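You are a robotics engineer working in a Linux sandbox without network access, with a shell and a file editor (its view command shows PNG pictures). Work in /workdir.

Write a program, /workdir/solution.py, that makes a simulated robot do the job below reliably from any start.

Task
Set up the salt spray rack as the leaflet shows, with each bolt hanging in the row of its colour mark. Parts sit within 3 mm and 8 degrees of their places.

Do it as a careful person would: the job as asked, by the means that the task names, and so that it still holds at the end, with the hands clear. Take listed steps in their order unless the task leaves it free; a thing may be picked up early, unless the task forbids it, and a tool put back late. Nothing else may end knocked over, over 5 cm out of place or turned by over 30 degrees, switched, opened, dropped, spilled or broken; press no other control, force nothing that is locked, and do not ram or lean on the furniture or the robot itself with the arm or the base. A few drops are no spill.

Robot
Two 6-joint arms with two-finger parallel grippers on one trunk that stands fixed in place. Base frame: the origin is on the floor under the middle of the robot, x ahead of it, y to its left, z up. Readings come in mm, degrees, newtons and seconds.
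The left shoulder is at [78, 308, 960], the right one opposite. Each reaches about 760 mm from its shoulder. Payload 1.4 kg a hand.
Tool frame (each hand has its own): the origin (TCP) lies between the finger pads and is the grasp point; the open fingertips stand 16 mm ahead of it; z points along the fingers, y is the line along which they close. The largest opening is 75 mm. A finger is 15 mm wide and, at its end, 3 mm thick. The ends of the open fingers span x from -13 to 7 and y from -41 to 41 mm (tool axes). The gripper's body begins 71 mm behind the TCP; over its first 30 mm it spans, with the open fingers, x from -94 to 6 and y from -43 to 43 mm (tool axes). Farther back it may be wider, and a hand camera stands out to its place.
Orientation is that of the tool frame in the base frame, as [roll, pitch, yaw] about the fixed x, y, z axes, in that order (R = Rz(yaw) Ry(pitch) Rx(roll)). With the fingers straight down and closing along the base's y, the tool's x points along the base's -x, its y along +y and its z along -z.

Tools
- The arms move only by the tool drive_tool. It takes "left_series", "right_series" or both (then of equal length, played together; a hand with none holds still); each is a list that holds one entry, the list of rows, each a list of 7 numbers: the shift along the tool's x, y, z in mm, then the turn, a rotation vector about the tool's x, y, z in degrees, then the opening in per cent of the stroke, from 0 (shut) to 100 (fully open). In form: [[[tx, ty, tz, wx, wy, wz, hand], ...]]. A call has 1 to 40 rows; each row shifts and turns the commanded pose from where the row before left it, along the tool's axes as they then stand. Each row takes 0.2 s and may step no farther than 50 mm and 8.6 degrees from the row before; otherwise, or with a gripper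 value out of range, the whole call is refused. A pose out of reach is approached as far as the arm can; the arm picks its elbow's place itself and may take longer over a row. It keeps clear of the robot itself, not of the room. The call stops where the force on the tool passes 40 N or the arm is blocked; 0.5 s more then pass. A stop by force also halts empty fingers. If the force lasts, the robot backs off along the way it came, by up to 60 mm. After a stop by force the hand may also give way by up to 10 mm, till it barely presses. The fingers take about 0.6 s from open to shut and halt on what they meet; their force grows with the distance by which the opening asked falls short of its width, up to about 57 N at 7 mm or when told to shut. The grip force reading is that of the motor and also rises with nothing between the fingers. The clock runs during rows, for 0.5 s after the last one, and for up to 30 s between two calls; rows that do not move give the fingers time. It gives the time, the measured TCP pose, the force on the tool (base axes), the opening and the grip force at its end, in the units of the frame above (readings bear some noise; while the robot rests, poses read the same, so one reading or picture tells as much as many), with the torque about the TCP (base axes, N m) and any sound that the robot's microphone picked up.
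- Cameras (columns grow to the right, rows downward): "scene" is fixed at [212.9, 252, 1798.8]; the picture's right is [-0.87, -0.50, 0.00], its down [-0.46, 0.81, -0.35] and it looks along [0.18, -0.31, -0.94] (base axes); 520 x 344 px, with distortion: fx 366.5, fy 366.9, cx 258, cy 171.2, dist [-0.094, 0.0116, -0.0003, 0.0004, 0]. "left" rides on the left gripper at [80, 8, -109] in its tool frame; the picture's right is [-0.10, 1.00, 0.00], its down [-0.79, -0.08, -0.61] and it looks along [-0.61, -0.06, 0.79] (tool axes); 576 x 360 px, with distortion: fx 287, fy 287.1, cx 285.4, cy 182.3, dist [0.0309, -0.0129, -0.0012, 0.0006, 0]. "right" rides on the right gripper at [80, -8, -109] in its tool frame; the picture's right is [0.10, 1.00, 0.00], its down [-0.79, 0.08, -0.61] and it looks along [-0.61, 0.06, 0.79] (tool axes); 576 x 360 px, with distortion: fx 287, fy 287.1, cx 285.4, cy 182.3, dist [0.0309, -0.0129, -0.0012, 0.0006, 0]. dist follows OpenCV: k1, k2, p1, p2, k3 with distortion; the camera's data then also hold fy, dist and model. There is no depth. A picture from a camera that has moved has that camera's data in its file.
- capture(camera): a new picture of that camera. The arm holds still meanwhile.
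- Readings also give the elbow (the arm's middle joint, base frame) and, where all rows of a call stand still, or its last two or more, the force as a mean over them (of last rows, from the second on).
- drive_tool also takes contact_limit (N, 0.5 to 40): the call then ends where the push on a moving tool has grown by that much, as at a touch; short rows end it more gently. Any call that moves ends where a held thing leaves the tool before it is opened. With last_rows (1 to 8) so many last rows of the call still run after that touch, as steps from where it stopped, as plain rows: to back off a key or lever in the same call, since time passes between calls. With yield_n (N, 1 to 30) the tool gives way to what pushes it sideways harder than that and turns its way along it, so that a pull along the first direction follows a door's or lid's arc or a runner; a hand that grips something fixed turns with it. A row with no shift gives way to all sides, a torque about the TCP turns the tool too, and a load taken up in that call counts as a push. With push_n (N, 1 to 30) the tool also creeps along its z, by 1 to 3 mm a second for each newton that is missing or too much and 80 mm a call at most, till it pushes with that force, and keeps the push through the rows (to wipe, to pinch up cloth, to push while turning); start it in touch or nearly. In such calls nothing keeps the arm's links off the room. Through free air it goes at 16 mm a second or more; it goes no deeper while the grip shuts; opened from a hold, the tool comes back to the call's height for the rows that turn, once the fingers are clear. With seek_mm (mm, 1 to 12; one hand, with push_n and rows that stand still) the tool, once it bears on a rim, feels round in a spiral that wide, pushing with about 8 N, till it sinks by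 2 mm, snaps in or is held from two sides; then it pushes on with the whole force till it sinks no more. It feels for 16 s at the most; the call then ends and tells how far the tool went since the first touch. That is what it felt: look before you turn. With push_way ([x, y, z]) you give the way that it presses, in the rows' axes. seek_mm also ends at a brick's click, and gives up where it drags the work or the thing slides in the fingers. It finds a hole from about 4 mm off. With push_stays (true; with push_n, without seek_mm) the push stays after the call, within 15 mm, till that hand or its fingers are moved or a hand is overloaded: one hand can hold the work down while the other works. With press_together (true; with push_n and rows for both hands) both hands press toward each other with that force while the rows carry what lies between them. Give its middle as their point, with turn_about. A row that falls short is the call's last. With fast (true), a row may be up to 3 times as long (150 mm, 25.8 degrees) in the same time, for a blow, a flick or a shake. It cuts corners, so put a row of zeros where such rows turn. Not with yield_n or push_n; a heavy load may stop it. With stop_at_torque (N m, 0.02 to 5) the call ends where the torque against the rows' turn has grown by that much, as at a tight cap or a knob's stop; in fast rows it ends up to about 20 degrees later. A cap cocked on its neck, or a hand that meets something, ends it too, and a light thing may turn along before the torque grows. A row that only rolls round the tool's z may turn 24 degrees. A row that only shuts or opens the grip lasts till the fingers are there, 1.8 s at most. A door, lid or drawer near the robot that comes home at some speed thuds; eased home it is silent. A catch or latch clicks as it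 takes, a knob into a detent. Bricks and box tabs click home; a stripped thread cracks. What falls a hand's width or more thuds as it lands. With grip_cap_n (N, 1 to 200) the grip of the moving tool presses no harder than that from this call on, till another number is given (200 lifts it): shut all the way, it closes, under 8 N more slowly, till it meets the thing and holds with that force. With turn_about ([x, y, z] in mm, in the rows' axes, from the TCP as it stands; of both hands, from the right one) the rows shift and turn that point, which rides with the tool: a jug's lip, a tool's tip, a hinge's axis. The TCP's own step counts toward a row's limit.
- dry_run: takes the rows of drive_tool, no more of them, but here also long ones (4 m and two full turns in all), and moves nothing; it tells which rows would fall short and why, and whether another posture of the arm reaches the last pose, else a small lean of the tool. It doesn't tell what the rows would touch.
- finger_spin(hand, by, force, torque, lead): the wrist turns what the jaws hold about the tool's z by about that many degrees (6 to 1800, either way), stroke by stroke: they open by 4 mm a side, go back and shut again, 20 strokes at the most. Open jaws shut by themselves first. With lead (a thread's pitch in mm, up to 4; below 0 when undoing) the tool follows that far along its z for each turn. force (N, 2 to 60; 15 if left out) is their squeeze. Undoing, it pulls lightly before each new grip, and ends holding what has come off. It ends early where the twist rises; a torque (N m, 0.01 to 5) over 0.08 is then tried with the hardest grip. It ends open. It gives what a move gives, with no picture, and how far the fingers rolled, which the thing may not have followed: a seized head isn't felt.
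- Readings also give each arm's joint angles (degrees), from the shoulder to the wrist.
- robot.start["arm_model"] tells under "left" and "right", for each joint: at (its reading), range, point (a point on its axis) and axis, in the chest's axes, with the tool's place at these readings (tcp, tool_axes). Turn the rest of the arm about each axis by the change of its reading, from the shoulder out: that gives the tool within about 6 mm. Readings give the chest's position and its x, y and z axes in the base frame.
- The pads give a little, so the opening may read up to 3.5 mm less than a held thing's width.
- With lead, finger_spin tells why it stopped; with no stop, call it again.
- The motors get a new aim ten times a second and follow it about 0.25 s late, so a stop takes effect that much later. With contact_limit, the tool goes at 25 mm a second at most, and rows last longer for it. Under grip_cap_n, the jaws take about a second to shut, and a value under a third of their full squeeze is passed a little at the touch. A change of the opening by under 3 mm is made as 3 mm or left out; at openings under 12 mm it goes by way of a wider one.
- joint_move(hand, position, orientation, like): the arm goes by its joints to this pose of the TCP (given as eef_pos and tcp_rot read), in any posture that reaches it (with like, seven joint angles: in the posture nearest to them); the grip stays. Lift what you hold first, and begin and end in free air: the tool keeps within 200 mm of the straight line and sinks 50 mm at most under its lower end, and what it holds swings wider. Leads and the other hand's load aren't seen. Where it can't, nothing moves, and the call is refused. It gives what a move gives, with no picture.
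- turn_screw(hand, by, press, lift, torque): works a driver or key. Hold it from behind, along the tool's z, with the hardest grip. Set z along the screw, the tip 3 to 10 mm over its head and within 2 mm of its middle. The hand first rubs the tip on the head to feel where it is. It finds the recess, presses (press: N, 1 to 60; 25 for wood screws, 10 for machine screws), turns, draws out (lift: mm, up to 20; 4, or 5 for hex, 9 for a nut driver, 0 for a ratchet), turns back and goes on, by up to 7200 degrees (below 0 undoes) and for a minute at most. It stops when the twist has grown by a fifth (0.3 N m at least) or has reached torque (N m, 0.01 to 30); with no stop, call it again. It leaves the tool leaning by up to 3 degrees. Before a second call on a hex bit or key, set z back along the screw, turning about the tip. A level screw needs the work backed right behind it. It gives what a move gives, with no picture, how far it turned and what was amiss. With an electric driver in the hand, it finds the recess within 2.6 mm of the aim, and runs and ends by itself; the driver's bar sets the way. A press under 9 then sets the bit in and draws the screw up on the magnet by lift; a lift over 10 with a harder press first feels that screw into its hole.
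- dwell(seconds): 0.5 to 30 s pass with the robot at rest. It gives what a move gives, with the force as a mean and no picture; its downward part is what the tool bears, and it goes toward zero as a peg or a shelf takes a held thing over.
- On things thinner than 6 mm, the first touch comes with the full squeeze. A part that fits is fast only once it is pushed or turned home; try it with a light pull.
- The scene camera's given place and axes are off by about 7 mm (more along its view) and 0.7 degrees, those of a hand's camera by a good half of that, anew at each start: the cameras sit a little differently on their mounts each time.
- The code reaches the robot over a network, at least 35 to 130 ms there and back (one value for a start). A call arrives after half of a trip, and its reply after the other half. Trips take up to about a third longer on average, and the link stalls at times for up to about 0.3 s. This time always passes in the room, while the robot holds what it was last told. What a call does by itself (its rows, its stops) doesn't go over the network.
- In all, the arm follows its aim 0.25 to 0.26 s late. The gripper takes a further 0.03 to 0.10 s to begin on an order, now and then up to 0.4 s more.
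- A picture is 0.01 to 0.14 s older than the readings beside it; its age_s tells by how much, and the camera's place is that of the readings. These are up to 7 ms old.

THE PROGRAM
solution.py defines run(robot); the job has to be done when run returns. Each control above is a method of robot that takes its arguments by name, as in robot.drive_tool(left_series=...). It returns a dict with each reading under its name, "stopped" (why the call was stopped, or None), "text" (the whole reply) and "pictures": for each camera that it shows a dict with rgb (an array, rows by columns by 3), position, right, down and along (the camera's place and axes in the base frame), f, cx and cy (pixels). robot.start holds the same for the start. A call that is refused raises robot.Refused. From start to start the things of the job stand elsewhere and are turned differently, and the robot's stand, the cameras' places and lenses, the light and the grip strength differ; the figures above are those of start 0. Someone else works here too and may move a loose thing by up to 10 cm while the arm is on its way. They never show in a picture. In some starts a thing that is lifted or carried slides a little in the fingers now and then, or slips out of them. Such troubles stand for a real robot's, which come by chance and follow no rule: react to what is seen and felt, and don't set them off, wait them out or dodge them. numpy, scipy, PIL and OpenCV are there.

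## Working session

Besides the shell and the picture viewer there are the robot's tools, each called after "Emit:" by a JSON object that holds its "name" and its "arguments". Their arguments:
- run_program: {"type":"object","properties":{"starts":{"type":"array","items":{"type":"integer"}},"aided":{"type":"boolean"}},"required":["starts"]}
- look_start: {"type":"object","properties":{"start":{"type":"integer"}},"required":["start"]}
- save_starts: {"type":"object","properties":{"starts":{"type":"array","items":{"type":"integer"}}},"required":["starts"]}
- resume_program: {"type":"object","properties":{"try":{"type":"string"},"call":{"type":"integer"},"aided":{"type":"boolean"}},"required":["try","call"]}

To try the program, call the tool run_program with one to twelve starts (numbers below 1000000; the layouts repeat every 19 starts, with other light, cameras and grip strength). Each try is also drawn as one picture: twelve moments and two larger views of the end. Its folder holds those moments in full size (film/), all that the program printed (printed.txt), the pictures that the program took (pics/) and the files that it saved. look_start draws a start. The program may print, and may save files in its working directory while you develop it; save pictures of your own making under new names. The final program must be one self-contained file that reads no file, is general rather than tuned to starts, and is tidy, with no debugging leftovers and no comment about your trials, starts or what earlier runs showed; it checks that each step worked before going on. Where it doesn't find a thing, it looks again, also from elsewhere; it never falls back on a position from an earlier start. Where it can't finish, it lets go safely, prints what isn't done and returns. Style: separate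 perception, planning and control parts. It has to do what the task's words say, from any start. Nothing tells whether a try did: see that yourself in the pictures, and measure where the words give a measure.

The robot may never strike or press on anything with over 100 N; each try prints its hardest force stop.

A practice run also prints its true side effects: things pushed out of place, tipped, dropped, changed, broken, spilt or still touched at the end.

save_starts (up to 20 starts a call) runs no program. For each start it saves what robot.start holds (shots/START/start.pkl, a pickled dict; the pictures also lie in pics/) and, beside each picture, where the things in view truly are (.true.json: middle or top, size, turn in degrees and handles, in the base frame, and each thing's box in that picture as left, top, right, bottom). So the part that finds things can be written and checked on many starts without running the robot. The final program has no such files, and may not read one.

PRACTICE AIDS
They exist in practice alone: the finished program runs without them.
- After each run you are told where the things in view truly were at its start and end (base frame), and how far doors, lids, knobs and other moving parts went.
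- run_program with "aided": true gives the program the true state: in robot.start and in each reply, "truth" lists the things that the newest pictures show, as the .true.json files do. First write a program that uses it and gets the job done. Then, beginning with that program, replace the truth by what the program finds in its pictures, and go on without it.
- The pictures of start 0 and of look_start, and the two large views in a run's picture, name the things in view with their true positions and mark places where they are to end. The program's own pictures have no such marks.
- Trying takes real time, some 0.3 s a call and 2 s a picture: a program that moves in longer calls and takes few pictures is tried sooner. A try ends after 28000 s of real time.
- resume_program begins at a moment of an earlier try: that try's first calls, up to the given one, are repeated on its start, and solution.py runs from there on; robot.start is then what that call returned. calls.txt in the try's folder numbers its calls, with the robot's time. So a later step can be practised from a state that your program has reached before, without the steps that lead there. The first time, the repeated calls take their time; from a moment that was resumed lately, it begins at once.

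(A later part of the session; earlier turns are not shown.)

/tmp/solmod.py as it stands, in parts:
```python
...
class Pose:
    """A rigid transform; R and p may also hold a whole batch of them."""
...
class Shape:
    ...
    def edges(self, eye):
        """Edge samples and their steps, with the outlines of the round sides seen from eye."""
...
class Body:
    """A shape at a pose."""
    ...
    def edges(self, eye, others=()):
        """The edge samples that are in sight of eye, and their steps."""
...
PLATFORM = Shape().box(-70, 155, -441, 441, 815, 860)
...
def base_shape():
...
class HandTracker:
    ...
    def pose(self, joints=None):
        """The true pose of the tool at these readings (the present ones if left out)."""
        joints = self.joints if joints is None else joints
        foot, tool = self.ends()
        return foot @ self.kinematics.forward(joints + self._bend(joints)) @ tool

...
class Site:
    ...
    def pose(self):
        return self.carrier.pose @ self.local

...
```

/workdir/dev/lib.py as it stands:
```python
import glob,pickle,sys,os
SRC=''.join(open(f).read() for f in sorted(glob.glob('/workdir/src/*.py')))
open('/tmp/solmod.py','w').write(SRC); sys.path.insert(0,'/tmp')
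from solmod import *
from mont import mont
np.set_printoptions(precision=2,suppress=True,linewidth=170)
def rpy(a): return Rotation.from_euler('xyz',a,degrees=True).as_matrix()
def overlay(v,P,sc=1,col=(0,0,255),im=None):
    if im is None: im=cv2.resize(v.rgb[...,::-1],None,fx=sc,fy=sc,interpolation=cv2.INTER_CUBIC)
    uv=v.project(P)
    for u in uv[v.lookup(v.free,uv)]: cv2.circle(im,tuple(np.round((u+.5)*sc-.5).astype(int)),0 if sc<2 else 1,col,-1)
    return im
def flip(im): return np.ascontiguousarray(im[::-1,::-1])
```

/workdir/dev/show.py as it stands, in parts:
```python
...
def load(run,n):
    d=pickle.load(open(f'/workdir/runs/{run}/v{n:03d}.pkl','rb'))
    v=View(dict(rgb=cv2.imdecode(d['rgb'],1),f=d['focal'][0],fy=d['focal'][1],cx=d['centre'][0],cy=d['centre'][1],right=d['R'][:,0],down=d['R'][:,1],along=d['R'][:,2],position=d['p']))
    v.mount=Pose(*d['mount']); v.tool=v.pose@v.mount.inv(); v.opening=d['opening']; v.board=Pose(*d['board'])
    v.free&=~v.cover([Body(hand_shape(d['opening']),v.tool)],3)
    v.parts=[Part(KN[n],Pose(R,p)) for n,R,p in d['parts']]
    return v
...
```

View /workdir/v/a.png

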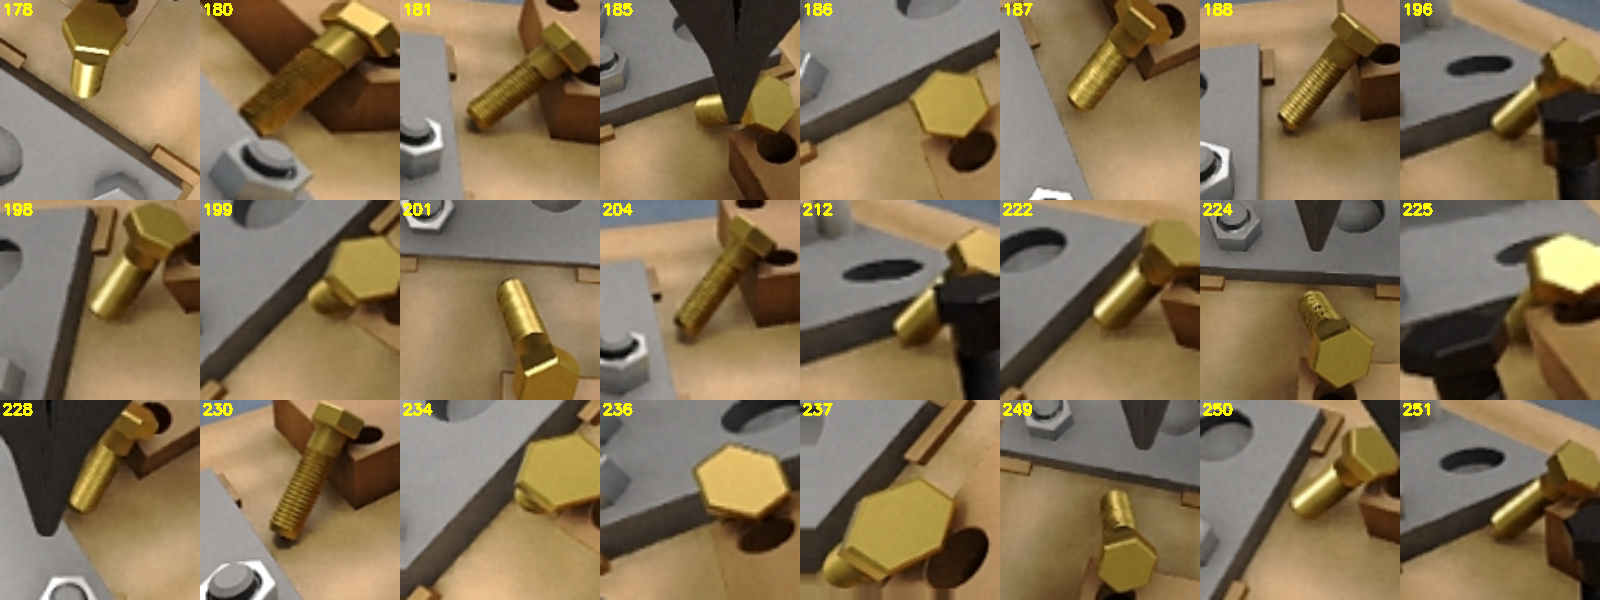

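```bash
cd /workdir/runs; for s in 109 111 110; do echo == $s; grep -nE "^[a-z]|SLID" 016_start$s/log.txt | cut -c1-200; done; echo; grep -n -B32 "does not show where" 016_start109/log.txt | grep -vE "reach" | cut -c1-170 | tail -34
```

```text
== 109
133:    inspect SLID 0.39 0.55 61 3.7 [-0.17 -0.1   0.08  0.24  0.01 -0.21] [-3.39  0.03  0.97  0.05 -4.28 -0.14]
269:    inspect SLID 0.59 0.7 65 1.3 [ 0.01  0.17 -0.02 -0.09  0.02  0.09] [-0.45  0.52  2.04 -0.28 -0.98  0.34]
332:a yellow bolt: the bolt does not show where it was set down
410:    inspect SLID 0.22 0.44 58 6.3 [ 0.   -0.04  0.01  0.01 -0.01 -0.02] [-4.4  -0.17  1.65 -1.33  1.18 -0.89]
423:    inspect SLID 0.46 0.6 60 3.2 [-0.   -0.18 -0.98  0.02 -0.17 -0.18] [-2.32  0.35  0.31 -0.04 -0.51  0.32]
441:    inspect SLID 0.32 0.41 59 9.0 [ 0.02 -0.09  0.02  0.03 -0.01 -0.07] [-11.2    2.    14.91  -0.36 -23.55   2.78]
450:    inspect SLID 0.36 0.49 68 5.4 [ 0.05 -0.09  0.02  0.04  0.01 -0.04] [ 6.24 -1.09 -5.4   0.24  7.63 -1.28]
465:    inspect SLID 0.43 0.54 60 1.2 [-0.01  0.05 -0.03 -0.02  0.01  0.03] [ 0.54 -0.16 -2.46  0.04  1.69 -0.14]
475:    inspect SLID 0.4 0.55 60 2.5 [ 0.08  0.3  -0.24 -0.21  0.13  0.39] [-0.76  0.06 -1.3  -0.    0.35  0.15]
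485:    inspect SLID 0.45 0.54 60 2.1 [-0.04  0.07 -0.52 -0.1   0.18  0.1 ] [-1.44 -0.08  0.07  0.02 -1.24 -0.11]
490:    inspect SLID 0.43 0.58 59 1.7 [-0.09  0.18 -0.14 -0.09  0.06  0.17] [-0.53  0.01 -1.15  0.    0.67  0.08]
530:    inspect SLID 0.45 0.53 60 5.3 [ 0.03 -0.02  0.02  0.01  0.   -0.02] [ 6.32 -0.93 -8.33  0.09  8.95 -0.67]
539:a black bolt: the bolt does not go into its place
== 111
258:    inspect SLID 0.55 0.72 65 1.5 [-0.16 -0.07 -0.36  0.09  0.24 -0.07] [ 1.33 -0.13 -1.22  0.12  4.87 -0.4 ]
272:a yellow bolt: the hand does not fit where the bolt is to go
298:a yellow bolt: the bolt does not show where it was set down
410:    inspect SLID 0.59 0.81 35 1.2 [-0.05  0.06 -0.02  0.06  0.05  0.08] [-2.94  0.35  3.05  0.09 -0.33  0.17]
== 110
275:    inspect SLID 0.55 0.67 57 1.6 [-0.03  0.01 -0.01 -0.01 -0.01  0.  ] [ 0.94  0.04 -1.78  0.1   1.53  1.32]
382:the collector tube: the tube is not where it was
413:the collector tube: the fingers missed the tube

300-    refit base 0.57 161 [ 1.1   0.28 -0.22  0.01 -0.    0.15]
301-    hover 4.9 [-2.31 -1.76 56.03 -0.5   0.55 -0.47]
302-    lower 42 [ 2.48  1.69 48.6   0.51 -0.66  0.22] [-0.5, 0.0, 2.6]
303-    lower 35.6 [ 0.28  0.38 33.81  0.19 -0.01  0.18] [0.0, -0.7, 1.6]
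304-    lower 20.8 [-0.73  0.33 20.45 -0.14  0.08  0.03] [-0.4, -1.8, 1.5]
305-    lower 7.5 [-0.28  1.3   7.03 -0.14  0.08  0.1 ] [0.5, 0.6, -0.8]
306-    lower 3.5 [ 0.69  1.26  4.45 -0.04  0.02  0.09] [-1.2, 0.1, 1.7]
307-    look 72 r t 404.6 0.6 235 [ 0.46 -0.18  0.69 -0.   -0.15 -0.1 ]
308-    refit bolt 0.56 51 [ 0.65  0.08 -0.31 -0.12  0.37  0.28]
309-    placed [0.95 0.49]
310-STEP a yellow bolt (34, 47.0, 781.7) try 1
311-  hop 8.0 take 3.3 direct 8.0 arm -1 width 24.0 at 55.0 tilt 45 skew 0 goal
312-  hop 6.1 take 1.4 direct 6.1 arm -1 width 24.0 at 55.0 tilt 45 skew 0 goal
313-    look 73 r t 411.1 0.67 220 [ 0.39 -0.08  0.36  0.   -0.1   0.02]
314-    arrive [ 0.27 -4.34  3.56 -0.78  0.1   0.16]
315-    refit bolt 0.69 82 [ 0.54 -0.05  0.15 -0.01 -0.22  1.23]
316-    at grip [-2.23  0.87 -0.9 ] [-0.07  0.01  0.13]
317-    gripped 23.5 52.0
318-    look 74 r t 415.9 0.63 198 [-0.49  0.05 -0.03 -0.02  0.03  0.06]
319-    inspect  0.76 0.76 62 0.3 [-0.92  0.59  0.47 -0.35  0.26 -0.17] [-0.44  0.58 -0.41 -0.26  0.57  0.07]
321-    look 75 r t 417.5 0.67 196 [-0.18  0.22 -0.14  0.01  0.05  0.03]
322-    inspect  0.75 0.75 62 0.1 [-0.16  0.02 -0.08 -0.07 -0.03 -0.07] [-0.07  0.01 -0.32 -0.21 -0.14 -0.21]
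323-    look 76 r t 423.6 0.52 222 [-0.49  0.88 -0.47  0.01  0.08  0.14]
324-    inspect  0.65 0.66 62 0.5 [ 0.01 -0.11 -0.01  0.04  0.03 -0.02] [-0.29  0.15  0.59  0.11  0.64  0.74]
325-    refit base 0.56 145 [ 0.02 -0.03  0.01  0.   -0.02 -0.1 ]
326-    hover 7.1 [-2.4  -2.8  58.83 -0.34  0.24  0.12]
327-    lower 42 [ 1.47  0.17 40.75  0.02 -0.33 -0.16] [1.5, 0.1, 2.6]
328-    lower 27.8 [ 1.55 -0.23 26.38 -0.05 -0.24  0.06] [0.4, 1.0, 0.8]
329-    lower 13.4 [ 1.78 -0.2  11.64 -0.05 -0.34 -0.16] [-0.8, -0.4, 0.8]
330-    lower 6.1 [ 1.89  0.07  7.33 -0.12 -0.33 -0.13] [-0.4, -1.9, 3.1]
331-    look 77 r t 433.8 0.54 268 [ 0.34 -0.52 -0.13 -0.03  0.05 -0.05]
332:a yellow bolt: the bolt does not show where it was set down
```

```bash
cd /workdir/runs; grep -n -B62 "does not show where" 016_start111/log.txt | grep -vE "reach|arrive" | cut -c1-170 | tail -56; cat ../src/b_hand.py | sed -n 1,70p
```

```text
237-    hover 5.9 [-2.31 -3.82 54.35 -1.18  0.65  0.07]
238-    lower 42 [ 0.5  -0.26 40.47 -0.35  0.26  0.14] [-0.5, -0.2, 1.7]
239-    lower 27.5 [-0.31 -1.   23.98 -0.43  0.63 -0.24] [-1.0, -1.7, 1.5]
240-    lower 11.0 [-0.32 -0.23  8.67 -0.44  0.28  0.14] [1.4, 0.2, 1.3]
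241-    lower 4.9 [ 2.93  1.64  7.14  0.31 -0.23 -0.22] [0.5, -0.3, 2.7]
242-    look 58 r t 326.9 0.51 477 [-0.58  0.35 -0.89 -0.12  0.15  0.02]
243-    refit bolt 0.75 64 [ 0.68  0.69  0.62  1.66 -0.69 -0.46]
244-    placed [0.74 1.86]
245-STEP a yellow bolt (34, 47.0, 781.7) try 1
246-  hop 14.9 take 6.2 direct 14.9 arm -1 width 24.0 at 55.0 tilt 50 skew 0 goal
247-  hop 10.3 take 1.6 direct 10.3 arm -1 width 24.0 at 55.0 tilt 50 skew 0 goal
248-    look 59 r t 332.6 0.69 123 [ 0.31  0.49  0.65 -0.01 -0.14  0.11]
250-    refit bolt 0.78 82 [ 0.78 -0.2   0.18 -0.12 -1.22 -0.11]
251-    at grip [-3.14  0.82  0.07] [0.1  0.12 0.05]
252-    at grip [ 1.01 -2.63 -0.97] [-0.19  0.02 -0.  ]
253-    gripped 23.4 51.5
254-    look 60 r t 339.9 0.61 117 [-0.41 -0.37 -0.14 -0.08  0.12 -0.  ]
255-    inspect  0.62 0.72 65 0.7 [-0.95 -1.38  0.74  1.03 -0.41 -0.78] [-0.59 -1.5  -0.28  0.39  1.21 -1.58]
257-    look 61 r t 341.5 0.67 110 [-0.36  0.19  0.03 -0.02  0.05  0.08]
258-    inspect SLID 0.55 0.72 65 1.5 [-0.16 -0.07 -0.36  0.09  0.24 -0.07] [ 1.33 -0.13 -1.22  0.12  4.87 -0.4 ]
260-    look 62 r t 345.5 0.67 109 [ 0.1  -0.1   0.4  -0.01 -0.04  0.02]
261-    inspect  0.73 0.74 65 0.3 [-0.02  0.    0.04  0.04  0.03 -0.  ] [-0.51  0.06  0.96  0.06  0.08  0.05]
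262-    look 63 r t 350.0 0.72 122 [ 0.34  0.46  0.17  0.06 -0.06  0.03]
263-    inspect  0.65 0.68 65 0.4 [ 0.02  0.    0.01  0.    0.   -0.  ] [-0.69  0.16  1.27  0.08  0.01  0.14]
264-    refit base 0.82 90 [-0.12 -0.12  0.03 -0.01 -0.01  0.  ]
265-    hover 0.0 [-2.22  1.46 36.53  0.22  0.76 -0.07]
266-    lower 22.0 [-0.68 -0.54 21.15  0.07  0.08 -0.07] [0.3, 1.5, 1.1]
267-    lower 8.2 [-0.02 -0.4   8.81  0.01  0.1  -0.09] [1.4, -1.0, 2.4]
268-    lower -1.0 [ 0.41 -0.41  0.76  0.03 -0.3  -0.11] [0.1, -0.1, 2.2]
269-    look 64 r t 358.5 0.69 122 [ 0.33  0.55  0.61  0.09 -0.1   0.07]
270-    refit bolt 0.58 57 [ 0.3  -0.26  0.5   0.33 -0.3  -0.62]
271-    placed [0.69 0.77]
272-a yellow bolt: the hand does not fit where the bolt is to go
273-STEP a yellow bolt (34, 47.0, 781.7) try 2
274-  hop 18.5 take 9.7 direct 18.5 arm -1 width 24.0 at 55.0 tilt 50 skew 0 goal
275-  hop 11.1 take 2.4 direct 11.1 arm -1 width 24.0 at 55.0 tilt 50 skew 0 goal
276-    look 65 r t 361.1 0.65 188 [-0.03 -0.24 -0.32  0.05  0.04 -0.12]
278-    refit bolt 0.62 59 [ 0.27  0.02  0.11  0.13 -0.04 -0.42]
279-    at grip [-4.13 -0.52 -0.89] [-0.    0.87 -0.09]
280-    at grip [ 2.66  0.14 -0.5 ] [ 0.    0.07 -0.02]
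281-    gripped 23.0 51.2
282-    look 66 r t 368.7 0.66 162 [ 0.36 -0.06  0.45 -0.03 -0.07  0.  ]
283-    inspect  0.42 0.47 67 0.8 [-0.07 -0.57 -0.04  0.07  0.38 -0.56] [-1.11 -0.4   1.29 -0.03  0.34 -0.53]
286-    look 67 r t 371.9 0.72 124 [-0.11  0.75 -0.18  0.06  0.02  0.1 ]
287-    inspect  0.73 0.73 67 0.2 [-0.02  0.   -0.09 -0.07  0.11  0.04] [-0.22  0.06  0.39 -0.06  0.34  0.13]
288-    look 68 r t 377.4 0.58 195 [-0.4  -0.28 -1.09 -0.07  0.11  0.  ]
289-    inspect  0.58 0.6 67 3.2 [ 0.01 -0.01  0.02  0.01 -0.02 -0.02] [ 3.2  -0.42 -2.29  0.14  4.96 -0.62]
290-    refit base 0.72 128 [ 0.27  0.09 -0.02  0.   -0.   -0.15]
291-    hover 2.6 [-3.37 -2.84 53.38 -0.78  0.73  0.21]
292-    lower 42 [ 1.53 -0.44 42.15 -0.15  0.04 -0.03] [0.6, 1.1, 2.2]
293-    lower 29.1 [ 0.67  0.82 29.14 -0.56  0.33  0.22] [0.6, -0.2, 1.5]
294-    lower 16.1 [ 1.47 -0.03 21.18 -0.19 -0.16  0.25] [4.8, 4.6, -1.6]
295-    lower 8.2 [ 1.37 -2.14  4.94 -0.77  0.5   0.1 ] [-2.4, -1.5, 0.0]
296-    lower 1.6 [ 0.9   0.51  3.35 -0.38  0.04  0.23] [4.3, 3.7, -1.5]
297-    look 69 r t 389.2 0.57 240 [ 0.14 -0.44 -0.58 -0.1   0.06 -0.04]
298:a yellow bolt: the bolt does not show where it was set down


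# ======================================================================================
# The robot's build
# ======================================================================================

FINGER_TIP = 15.5
FULL_OPENING = 75.
UPPER_ARM, FOREARM, FOREARM_DROP, WRIST, HAND, HAND_ASIDE = 264., 245., 60., 74., 166.3, 44.


def finger_back(z):
    return -7.5 - .84 * (FINGER_TIP - z)


def finger_section(z, opening):
    """Corners of a finger's cross section at z (tool frame): front outer, front inner, back inner, back outer."""
    outer = opening / 2 + np.interp(-z, [-FINGER_TIP, 11.1, 52.8], [2.6, 7.3, 24.5])
    inner = opening / 2 + .037 * (FINGER_TIP - z)
    return np.array([(5.8, outer, z), (5.8, inner, z), (finger_back(z), inner, z), (finger_back(z), outer, z)])


def hand_shape(opening):
    """The fingers and the body of a gripper, in its tool frame."""
    shape = Shape(2.5)
    for side in (-1, 1):
        tip, neck, heel, root = (finger_section(z, opening) * [1, side, 1] for z in (FINGER_TIP, -11.1, -52.8, -66))
        for lower, upper in ((tip, neck), (neck, heel), (heel, root)):
            shape.solid(np.vstack([lower, upper]))
        shape.line(tip[0], neck[0]).line(neck[0], heel[0]).line(tip[2], heel[2]).line(tip[0], tip[1])
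    half = max(opening / 2 + 25, 43)
    return shape.solid([(x, y, z) for x in (-94, 6) for y in (-half, half) for z in (-62, -100)])


def probe_groups():
    """Points on the shut left hand, in groups by the gap that they should keep, and how they move as it opens."""
    def finger(levels):
        return np.vstack([np.linspace(section[a], section[b], 2 + int(norm(section[a] - section[b]) / 12))
                          for section in (finger_section(z, 0) for z in levels) for a, b in ((0, 3), (1, 2))])

    def group(jaw, fixed=np.zeros((0, 3))):
        shifts = np.repeat([(0, .5, 0), (0, -.5, 0), (0, 0, 0)], [len(jaw), len(jaw), len(fixed)], axis=0)
        return np.vstack([jaw, jaw * [1, -1, 1], fixed]), shifts

    rails = np.linspace((-94, 25, -62), (6, 25, -62), 7)
    body = [(x, y, -62) for x in np.linspace(-94, 6, 7) for y in np.linspace(-43, 43, 5)]
    body += [(x, y, z) for x in (-94, 6) for y in np.linspace(-43, 43, 5) for z in (-80, -100)]
    motor = np.vstack([circle(32, z, 8, -HAND_ASIDE) for z in (-120, -150, -180)])
    cube = np.array([(x, y, z) for x in (-14, 0, 14) for y in (-14, 0, 14) for z in (-26, 1)])
    camera = cube @ rot([0, -37.6, 0]).T + (80, 8, -109)
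    stick = np.linspace((0, 4, -114), (70, 8, -114), 5)
    return [group(finger((FINGER_TIP, 10, 4))), group(finger((-3, -11, -20, -30, -41, -53))),
            group(rails, np.vstack([body, motor, camera, stick]))]


def hand_probes(opening, side, groups=(0, 1, 2)):
    """Points for clearance checks (tool frame) at an opening or at each of many: fingertips, fingers, the rest."""
    points, shifts = (np.vstack([PROBES[group][k] for group in groups]) * [1, side, 1] for k in range(2))
    return points + np.multiply.outer(opening, shifts)


PROBES = probe_groups()
PLATFORM = Shape().box(-70, 155, -441, 441, 815, 860)
JOINT_LOW = vec(-148, -88, 2, -88, 2, -118)
JOINT_HIGH = vec(173, 118, 175, 88, 178, 118)
FINGERS_DOWN = np.diag([-1., 1., -1.])


def tool_turn(heading, tilt=0., bank=0.):
    """Tool orientation: fingers down, banked sideways, tilted ahead, turned to a heading."""
```

```bash
cd /workdir/dev; python - <<'EOF'
from show import *
ims=[]
for run,n in (('016_start109',76),('016_start109',77),('016_start111',68),('016_start111',69),('016_start102',156),('016_start102',157)):
    v=load(run,n); im=v.rgb[...,::-1].copy()
    for b in v.parts+[Body(base_shape(),v.board),Body(PLATFORM,Pose())]: overlay(v,b.edges(v.pose.p)[0],1,im=im)
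    im=flip(im); cv2.putText(im,run[-3:]+':'+str(n),(4,18),0,.6,(0,255,255),2); ims.append(im)
cv2.imwrite('/workdir/v/a.png',np.vstack([np.hstack(ims[i:i+2]) for i in range(0,6,2)]))
EOF
cd ../runs; sed -n 332,350p 016_start109/log.txt | cut -c1-150;  sed -n 298,316p 016_start111/log.txt | cut -c1-150
```

```text
a yellow bolt: the bolt does not show where it was set down
STEP a yellow bolt (34, 47.0, 781.7) try 2
    look 78 r t 437.1 0.65 1109 [-0.81 -0.16 -0.77 -0.11  0.07  0.12]
    look 79 r t 440.1 0.57 820 [-1.16 -0.69 -0.31 -0.16  0.06 -0.05]
    look 80 r t 443.4 0.6 692 [-0.45  0.3   0.16 -0.07 -0.08  0.05]
    look 81 r t 445.6 0.61 679 [ 0.02 -0.47 -0.11 -0.07 -0.01  0.01]
    look 82 r t 448.4 0.58 775 [ 0.96 -0.77 -0.45 -0.18 -0.23 -0.08]
    refit nut 0.66 158 [ 0.11 -0.06 -0.27  0.4  -0.12 -0.94]
    refit nut 0.59 135 [-0.29 -0.09  0.27  0.64  0.09 -0.39]
    refit deck 0.69 1319 [ 0.52  0.01 -0.01  0.09 -0.18 -0.12]
    refit bolt 0.57 162 [ 0.4   0.95 -0.59  0.07 -0.19  1.13]
    refit bolt 0.58 249 [ 0.58  0.28  0.34  0.56 -0.8  -0.7 ]
    refit bolt 0.67 169 [ 0.29  0.69  0.15  0.94 -0.48  0.48]
  found bolt yellow [551.98  17.06 817.7 ] [-0.   -0.02  1.  ]
STEP a yellow bolt (-34, 47.0, 781.7) try 1
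  hop 5.6 take 3.4 direct 5.6 arm -1 width 24.0 at 55.0 tilt 45 skew 0 goal
    look 83 r t 453.6 0.61 82 [ 0.13  0.14  0.14  0.07 -0.08 -0.06]
    arrive [ 2.12 -4.13  1.66 -0.11 -0.21 -0.41]
    refit bolt 0.68 82 [ 0.15  0.01  0.11 -0.41  0.9   1.72]
a yellow bolt: the bolt does not show where it was set down
STEP a yellow bolt (34, 47.0, 781.7) try 3
    look 70 r t 391.6 0.63 1062 [-0.89  0.38 -0.61 -0.02  0.07  0.17]
    look 71 r t 394.0 0.55 571 [-1.35 -0.11 -0.71 -0.    0.15 -0.17]
    look 72 r t 396.1 0.56 735 [ 0.36  0.12 -0.16 -0.06 -0.17  0.04]
    look 73 r t 398.2 0.59 795 [ 0.3  -0.41 -0.41 -0.05  0.02 -0.01]
    look 74 r t 402.3 0.63 973 [-0.5  -0.5  -0.99 -0.12  0.19  0.14]
    refit bolt 0.68 156 [-0.45  0.57  0.2  -0.29  0.01  0.26]
    refit bolt 0.62 153 [-0.36  0.01  0.26  0.12 -0.17  1.82]
    refit nut 0.72 129 [ 0.27 -0.28  0.27  0.47  0.17 -0.95]
    refit nut 0.64 125 [ 0.06 -0.25  0.2   0.14  0.15 -0.39]
    refit deck 0.67 1416 [ 0.66  0.24 -0.17  0.08 -0.09  0.16]
    refit bolt 0.56 194 [ 0.47 -0.29 -0.41  1.22 -0.23 -1.86]
    refit bolt 0.61 250 [ 0.05 -0.61 -0.28 -0.92 -0.19 -1.22]
    refit bolt 0.66 157 [ 0.62  0.82  0.27  0.58 -0.61  3.43]
  found bolt yellow [540.01  53.49 817.99] [-0.01 -0.01  1.  ]
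STEP a yellow bolt (-34, 47.0, 781.7) try 1
  hop 8.8 take 6.3 direct 8.8 arm -1 width 24.0 at 55.0 tilt 50 skew 0 goal
    look 75 r t 407.4 0.68 139 [ 0.12  0.57  0.93  0.09 -0.1  -0.02]
```

View /workdir/v/a.png

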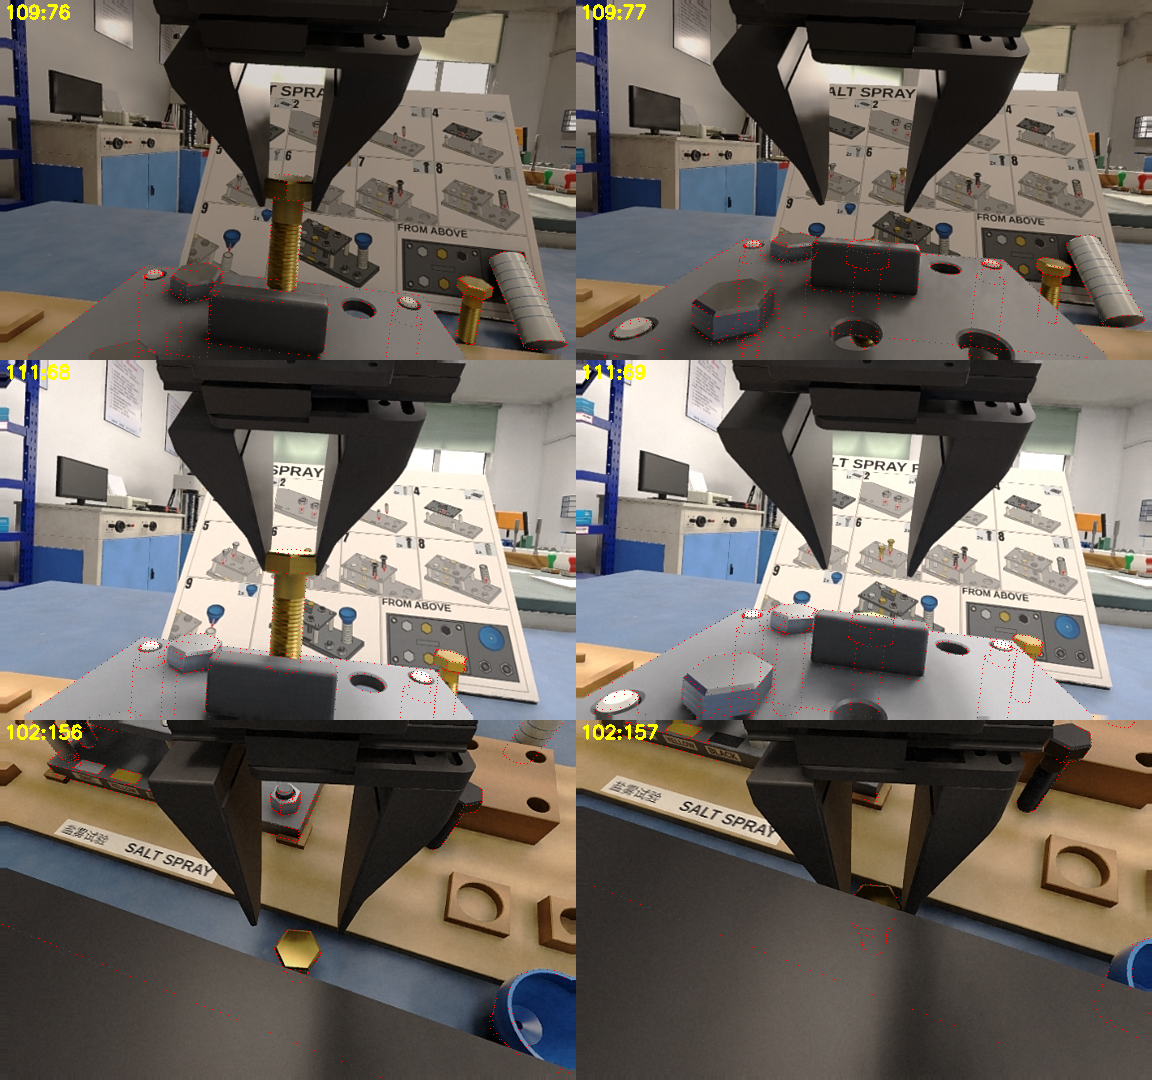

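```bash
cd /workdir/runs; sed -n 398,560p 016_start109/log.txt | grep -vE "reach|arrive" | cut -c1-150 | awk 'NR<48 || NR>128'
```

```text
    look 94 r t 525.2 0.54 56 [-0.63  2.39 -1.62  0.37  0.33  0.24]
    look 95 r t 527.2 0.59 54 [ 0.22 -0.47 -0.21 -0.02 -0.1  -0.12]
    refit bolt 0.54 82 [ 1.94 -0.    0.11  0.35 -0.04 -0.12]
    at grip [-1.08  1.3   1.15] [ 0.22  0.34 -0.02]
    gripped 23.4 52.5
    look 96 r t 532.0 0.57 46 [-0.12  0.96 -0.11  0.11  0.08  0.08]
    inspect  0.4 0.49 58 5.9 [ 0.72 -0.65  0.19  0.21  0.04 -0.99] [-2.57 -0.36  0.77 -0.02 -0.83 -0.8 ]
    look 97 r t 533.7 0.6 51 [-0.01  0.28 -0.    0.04  0.02  0.  ]
    inspect  0.46 0.58 58 6.1 [ 0.03  0.22  0.13 -0.05 -0.09  0.22] [-3.52  0.52  1.09 -0.06 -1.3   0.55]
    look 98 r t 542.1 0.54 282 [ 0.28  0.26  0.46 -0.02 -0.06 -0.06]
    inspect SLID 0.22 0.44 58 6.3 [ 0.   -0.04  0.01  0.01 -0.01 -0.02] [-4.4  -0.17  1.65 -1.33  1.18 -0.89]
    look 99 r t 548.3 0.49 220 [-0.08  0.12  0.07  0.05 -0.01 -0.01]
    inspect  0.52 0.62 60 1.6 [ 0.    0.1  -0.01 -0.03  0.01  0.05] [-1.35  0.5   1.07 -0.11 -0.33  0.54]
    refit base 0.58 172 [ 0.87  0.08 -0.02 -0.01 -0.02  0.07]
    hover 9.1 [-0.18 -1.67 59.86 -0.48 -0.   -1.31]
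    lower 42 [ 4.68  1.78 49.89  0.59 -1.37 -0.04] [-2.4, -2.0, 2.7]
    lower 36.9 [ 6.46  0.84 49.78  0.92 -1.68 -0.33] [-3.9, -2.6, 5.8]
    look 100 r t 552.7 0.47 156 [-0.29 -0.11 -0.2   0.06  0.   -0.03]
    inspect  0.57 0.56 60 0.2 [ 0.02  0.05  0.01 -0.02  0.    0.03] [-0.12  0.22  0.5  -0.02 -0.15  0.18]
      seen 0 [ 6.18  0.83 49.57  1.01 -1.67 -0.37]
    lower 42 [ 1.18  4.47 52.05  1.09 -0.8   0.27] [-1.0, -1.7, 3.5]
    lower 38 [ 4.57  4.4  51.84  1.61 -1.54 -0.13] [-0.5, 0.1, 3.7]
    look 101 r t 557.7 0.54 184 [-1.57  1.4   0.81 -0.06 -0.26  0.07]
    inspect SLID 0.46 0.6 60 3.2 [-0.   -0.18 -0.98  0.02 -0.17 -0.18] [-2.32  0.35  0.31 -0.04 -0.51  0.32]
      seen 1 [ 4.03  6.   53.06  1.87 -2.31 -0.12]
    lower 42 [ 0.37  2.48 51.85  0.78 -0.45  0.66] [-0.3, 1.4, 3.1]
    lower 38 [ 1.63  1.99 50.97  1.11 -0.7   0.04] [-0.8, -0.4, 2.9]
    look 102 r t 563.1 0.5 306 [ 0.18 -1.17 -0.31 -0.09  0.02 -0.17]
    inspect  0.57 0.63 59 1.7 [-0.01 -0.02 -0.    0.01 -0.   -0.01] [ 0.85 -0.12  1.2   0.04 -3.25  0.03]
      seen 2 [ 1.8   0.66 50.66  1.01 -0.68 -0.1 ]
    lower 42 [-1.36  0.5  52.54 -0.    0.13  0.48] [0.3, -0.8, 3.4]
    lower 38 [ 0.86  1.17 50.76  0.6  -0.7   0.05] [-0.2, -1.3, 2.8]
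    lower 34 [ 0.31  0.53 42.86  0.2  -0.15  0.08] [1.2, 0.3, 0.1]
    lower 29.9 [-0.04  0.61 39.    0.2  -0.04  0.09] [0.4, -1.8, 0.7]
    lower 25.9 [-0.58  0.37 34.09  0.08  0.2   0.02] [0.5, -0.5, 2.5]
    lower 21.1 [-0.02  0.9  28.76  0.03 -0.03  0.39] [2.1, 0.7, 1.8]
    lower 15.8 [-0.65  1.08 23.67 -0.05  0.1   0.4 ] [1.6, 0.1, 1.8]
    lower 10.7 [-0.76  1.16 18.33  0.09  0.17  0.39] [0.8, 0.0, 2.7]
    lower 6.7 [-1.02  1.4  13.77  0.13  0.18  0.19] [0.9, -0.1, 0.8]
    lower 2.7 [ 0.43  0.66 13.49  0.21 -0.12  0.05] [-0.1, -1.7, 2.9]
    look 103 r t 581.1 0.46 385 [ 0.84  0.14  0.14  0.18 -0.04  0.06]
    inspect SLID 0.32 0.41 59 9.0 [ 0.02 -0.09  0.02  0.03 -0.01 -0.07] [-11.2    2.    14.91  -0.36 -23.55   2.78]
      seen 3 [ 18.54   2.81  20.79   3.14 -23.7   -0.74]
    lower 42 [-11.    -4.24  45.39  -2.03   4.23   0.8 ] [0.2, 1.1, 0.8]
    lower 32.3 [-13.2   -4.22  36.54  -1.77   4.52   1.12] [-2.7, -0.5, 2.2]
    lower 23.4 [-12.28  -2.78  27.83  -1.59   4.62   1.11] [-4.2, -2.5, 3.1]
    lower 14.7 [-13.01  -3.9   20.15  -1.85   4.81   1.05] [-4.1, -0.8, 2.7]
    look 120 r t 684.6 0.61 254 [ 0.19  0.01  0.1   0.   -0.04 -0.  ]
    inspect SLID 0.45 0.53 60 5.3 [ 0.03 -0.02  0.02  0.01  0.   -0.02] [ 6.32 -0.93 -8.33  0.09  8.95 -0.67]
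      seen 2 [-5.04 -1.1  28.73 -0.54  7.73  0.32]
    lower 22.0 [ 0.7  -1.09 23.82  0.23 -1.66 -0.65] [-0.7, -0.6, 2.1]
    lower 10.8 [ 0.7  -0.42 12.94  0.26 -1.85 -0.41] [-1.3, 0.1, 2.1]
    lower -0.0 [ 1.27  0.36  1.73  0.11 -1.5  -0.26] [-2.6, -1.7, 1.4]
    lower -4.0 [ 0.87  0.08 -0.98  0.16 -1.51 -0.47] [-2.1, -0.6, 5.3]
    look 121 r t 696.4 0.55 269 [ 0.24  0.29  0.68  0.07 -0.13  0.04]
    refit bolt 0.58 53 [ 0.12  0.9  -0.5   0.75  0.14 -1.44]
    placed [0.69 1.63]
a black bolt: the bolt does not go into its place
STEP a black bolt (-34, 2.0, 781.7) try 2
    look 122 r t 700.6 0.62 985 [-0.42 -0.19 -0.24 -0.03  0.04  0.01]
    look 123 r t 703.9 0.66 1163 [-0.06 -0.06 -0.44 -0.06  0.09  0.04]
    look 124 r t 708.5 0.57 744 [ 0.22 -0.55  0.02 -0.05 -0.06 -0.16]
    look 125 r t 710.8 0.59 585 [-0.65 -0.35 -0.19 -0.02  0.11  0.08]
    look 126 r t 712.9 0.56 742 [ 0.17 -0.23 -0.11 -0.04 -0.04 -0.01]
    refit nut 0.55 185 [-0.12  0.01 -0.06  0.58 -0.08  0.63]
    refit nut 0.6 242 [ 0.16 -0.01 -0.03  0.22 -0.02 -0.23]
    refit deck 0.67 913 [-0.05  0.16  0.02 -0.03  0.03  0.29]
    refit bolt 0.58 124 [ 0.62  0.7  -0.11  0.08 -0.07  0.48]
    refit bolt 0.59 151 [ 0.38  0.4  -0.14  0.14 -0.62  0.82]
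    refit bolt 0.64 126 [ 0.46  0.4   0.04 -0.11  0.05 -0.05]
    refit bolt 0.65 166 [ 0.62 -0.31 -0.24  0.04  0.36  0.38]
    refit bolt 0.73 203 [ 0.11  0.78 -0.17 -0.04  0.55 -0.27]
STEP a black bolt (-34, 2.0, 781.7) try 3
  hop 4.1 take 2.6 direct 4.1 arm -1 width 24.0 at 55.0 tilt 25 skew 0 goal
    look 127 r t 717.7 0.67 401 [ 0.17  0.41 -0.2   0.05 -0.03  0.04]
    refit bolt 0.61 66 [-0.11  0.02  0.04 -0.1   0.8   0.04]
    at grip [-1.69 -0.17 -0.66] [0.08 0.31 0.03]
    gripped 23.4 51.4
```

```bash
cd /workdir/dev; sed -n 446,530p ../runs/016_start109/log.txt | grep -E "look|seen|SLID" | cut -c1-100 | head -40; python show.py 016_start109 95 96 98 100 102 103 104 105 110 120
```

```text
    look 104 r t 598.6 0.4 676 [ 0.29 -0.49 -0.2   0.01 -0.    0.06]
    inspect SLID 0.36 0.49 68 5.4 [ 0.05 -0.09  0.02  0.04  0.01 -0.04] [ 6.24 -1.09 -5.4   0.24  7.
      seen 4 [-16.94  -4.31  17.5   -2.63  11.26   2.16]
    look 105 r t 605.2 0.52 380 [-0.24 -0.74  0.1   0.02  0.03 -0.07]
      seen 5 [ 0.78 -0.36 50.66 -0.03 -0.29 -1.36]
    look 106 r t 610.1 0.52 386 [-0.38  0.61  0.16 -0.02 -0.03  0.15]
      seen 6 [-1.06  3.53 51.03  0.08 -0.12  0.21]
    look 107 r t 615.2 0.51 382 [-0.04 -0.27  0.11  0.04  0.02 -0.01]
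    inspect SLID 0.43 0.54 60 1.2 [-0.01  0.05 -0.03 -0.02  0.01  0.03] [ 0.54 -0.16 -2.46  0.04  1.
      seen 7 [-2.29  0.26 51.53  0.33  1.43  0.18]
    look 108 r t 620.0 0.5 348 [ 0.3  -0.66  0.1  -0.   -0.04 -0.13]
      seen 8 [ 5.17 -0.41 50.96  0.26 -0.91 -0.26]
    look 109 r t 625.1 0.51 367 [-0.21 -0.04  0.07  0.04 -0.   -0.01]
    inspect SLID 0.4 0.55 60 2.5 [ 0.08  0.3  -0.24 -0.21  0.13  0.39] [-0.76  0.06 -1.3  -0.    0.3
      seen 9 [-2.17  1.93 51.87  0.36 -0.44 -0.01]
    look 110 r t 630.1 0.48 368 [-0.16  0.22  0.37  0.01 -0.05  0.03]
      seen 10 [ 0.72  0.1  51.3   0.34 -0.41  0.36]
    look 111 r t 635.1 0.48 361 [-0.33  0.05 -0.7   0.05  0.12  0.01]
    inspect SLID 0.45 0.54 60 2.1 [-0.04  0.07 -0.52 -0.1   0.18  0.1 ] [-1.44 -0.08  0.07  0.02 -1.
      seen 11 [ 2.14 -1.9  51.65 -0.49 -1.37 -0.28]
    look 112 r t 640.3 0.54 394 [ 0.11 -0.05  0.13  0.01 -0.02  0.  ]
    inspect SLID 0.43 0.58 59 1.7 [-0.09  0.18 -0.14 -0.09  0.06  0.17] [-0.53  0.01 -1.15  0.    0.
      seen 12 [-3.42  0.34 51.56 -0.05  0.92  0.1 ]
    look 113 r t 644.9 0.49 365 [-0.28  0.53  0.12 -0.01  0.02  0.1 ]
      seen 13 [ 2.04 -1.89 51.26 -0.05 -0.1   0.17]
    look 114 r t 650.0 0.51 371 [-0.41  0.88  0.1   0.09  0.    0.12]
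      seen 14 [-1.05  1.5  51.51 -0.16 -0.17 -0.26]
    look 115 r t 654.8 0.49 380 [ 0.36 -0.9   0.07  0.01 -0.03 -0.15]
      seen 15 [ 0.31 -0.53 51.34  0.47 -0.13  0.05]
    look 116 r t 659.2 0.48 236 [-0.02 -0.6  -0.56 -0.17  0.09 -0.02]
    look 117 r t 664.3 0.64 276 [ 0.15 -0.09  0.29  0.06 -0.06 -0.07]
    look 118 r t 674.1 0.62 253 [ 0.25 -0.4   0.84 -0.02 -0.1  -0.05]
      seen 0 [10.72  0.68 16.41 -0.04 -2.5   0.11]
    look 119 r t 679.7 0.61 251 [ 0.04 -1.15 -0.07  0.04 -0.01 -0.23]
      seen 1 [ 8.25  0.87 29.55  0.32 -1.92  0.04]
    look 120 r t 684.6 0.61 254 [ 0.19  0.01  0.1   0.   -0.04 -0.  ]
    inspect SLID 0.45 0.53 60 5.3 [ 0.03 -0.02  0.02  0.01  0.   -0.02] [ 6.32 -0.93 -8.33  0.09  8.
```

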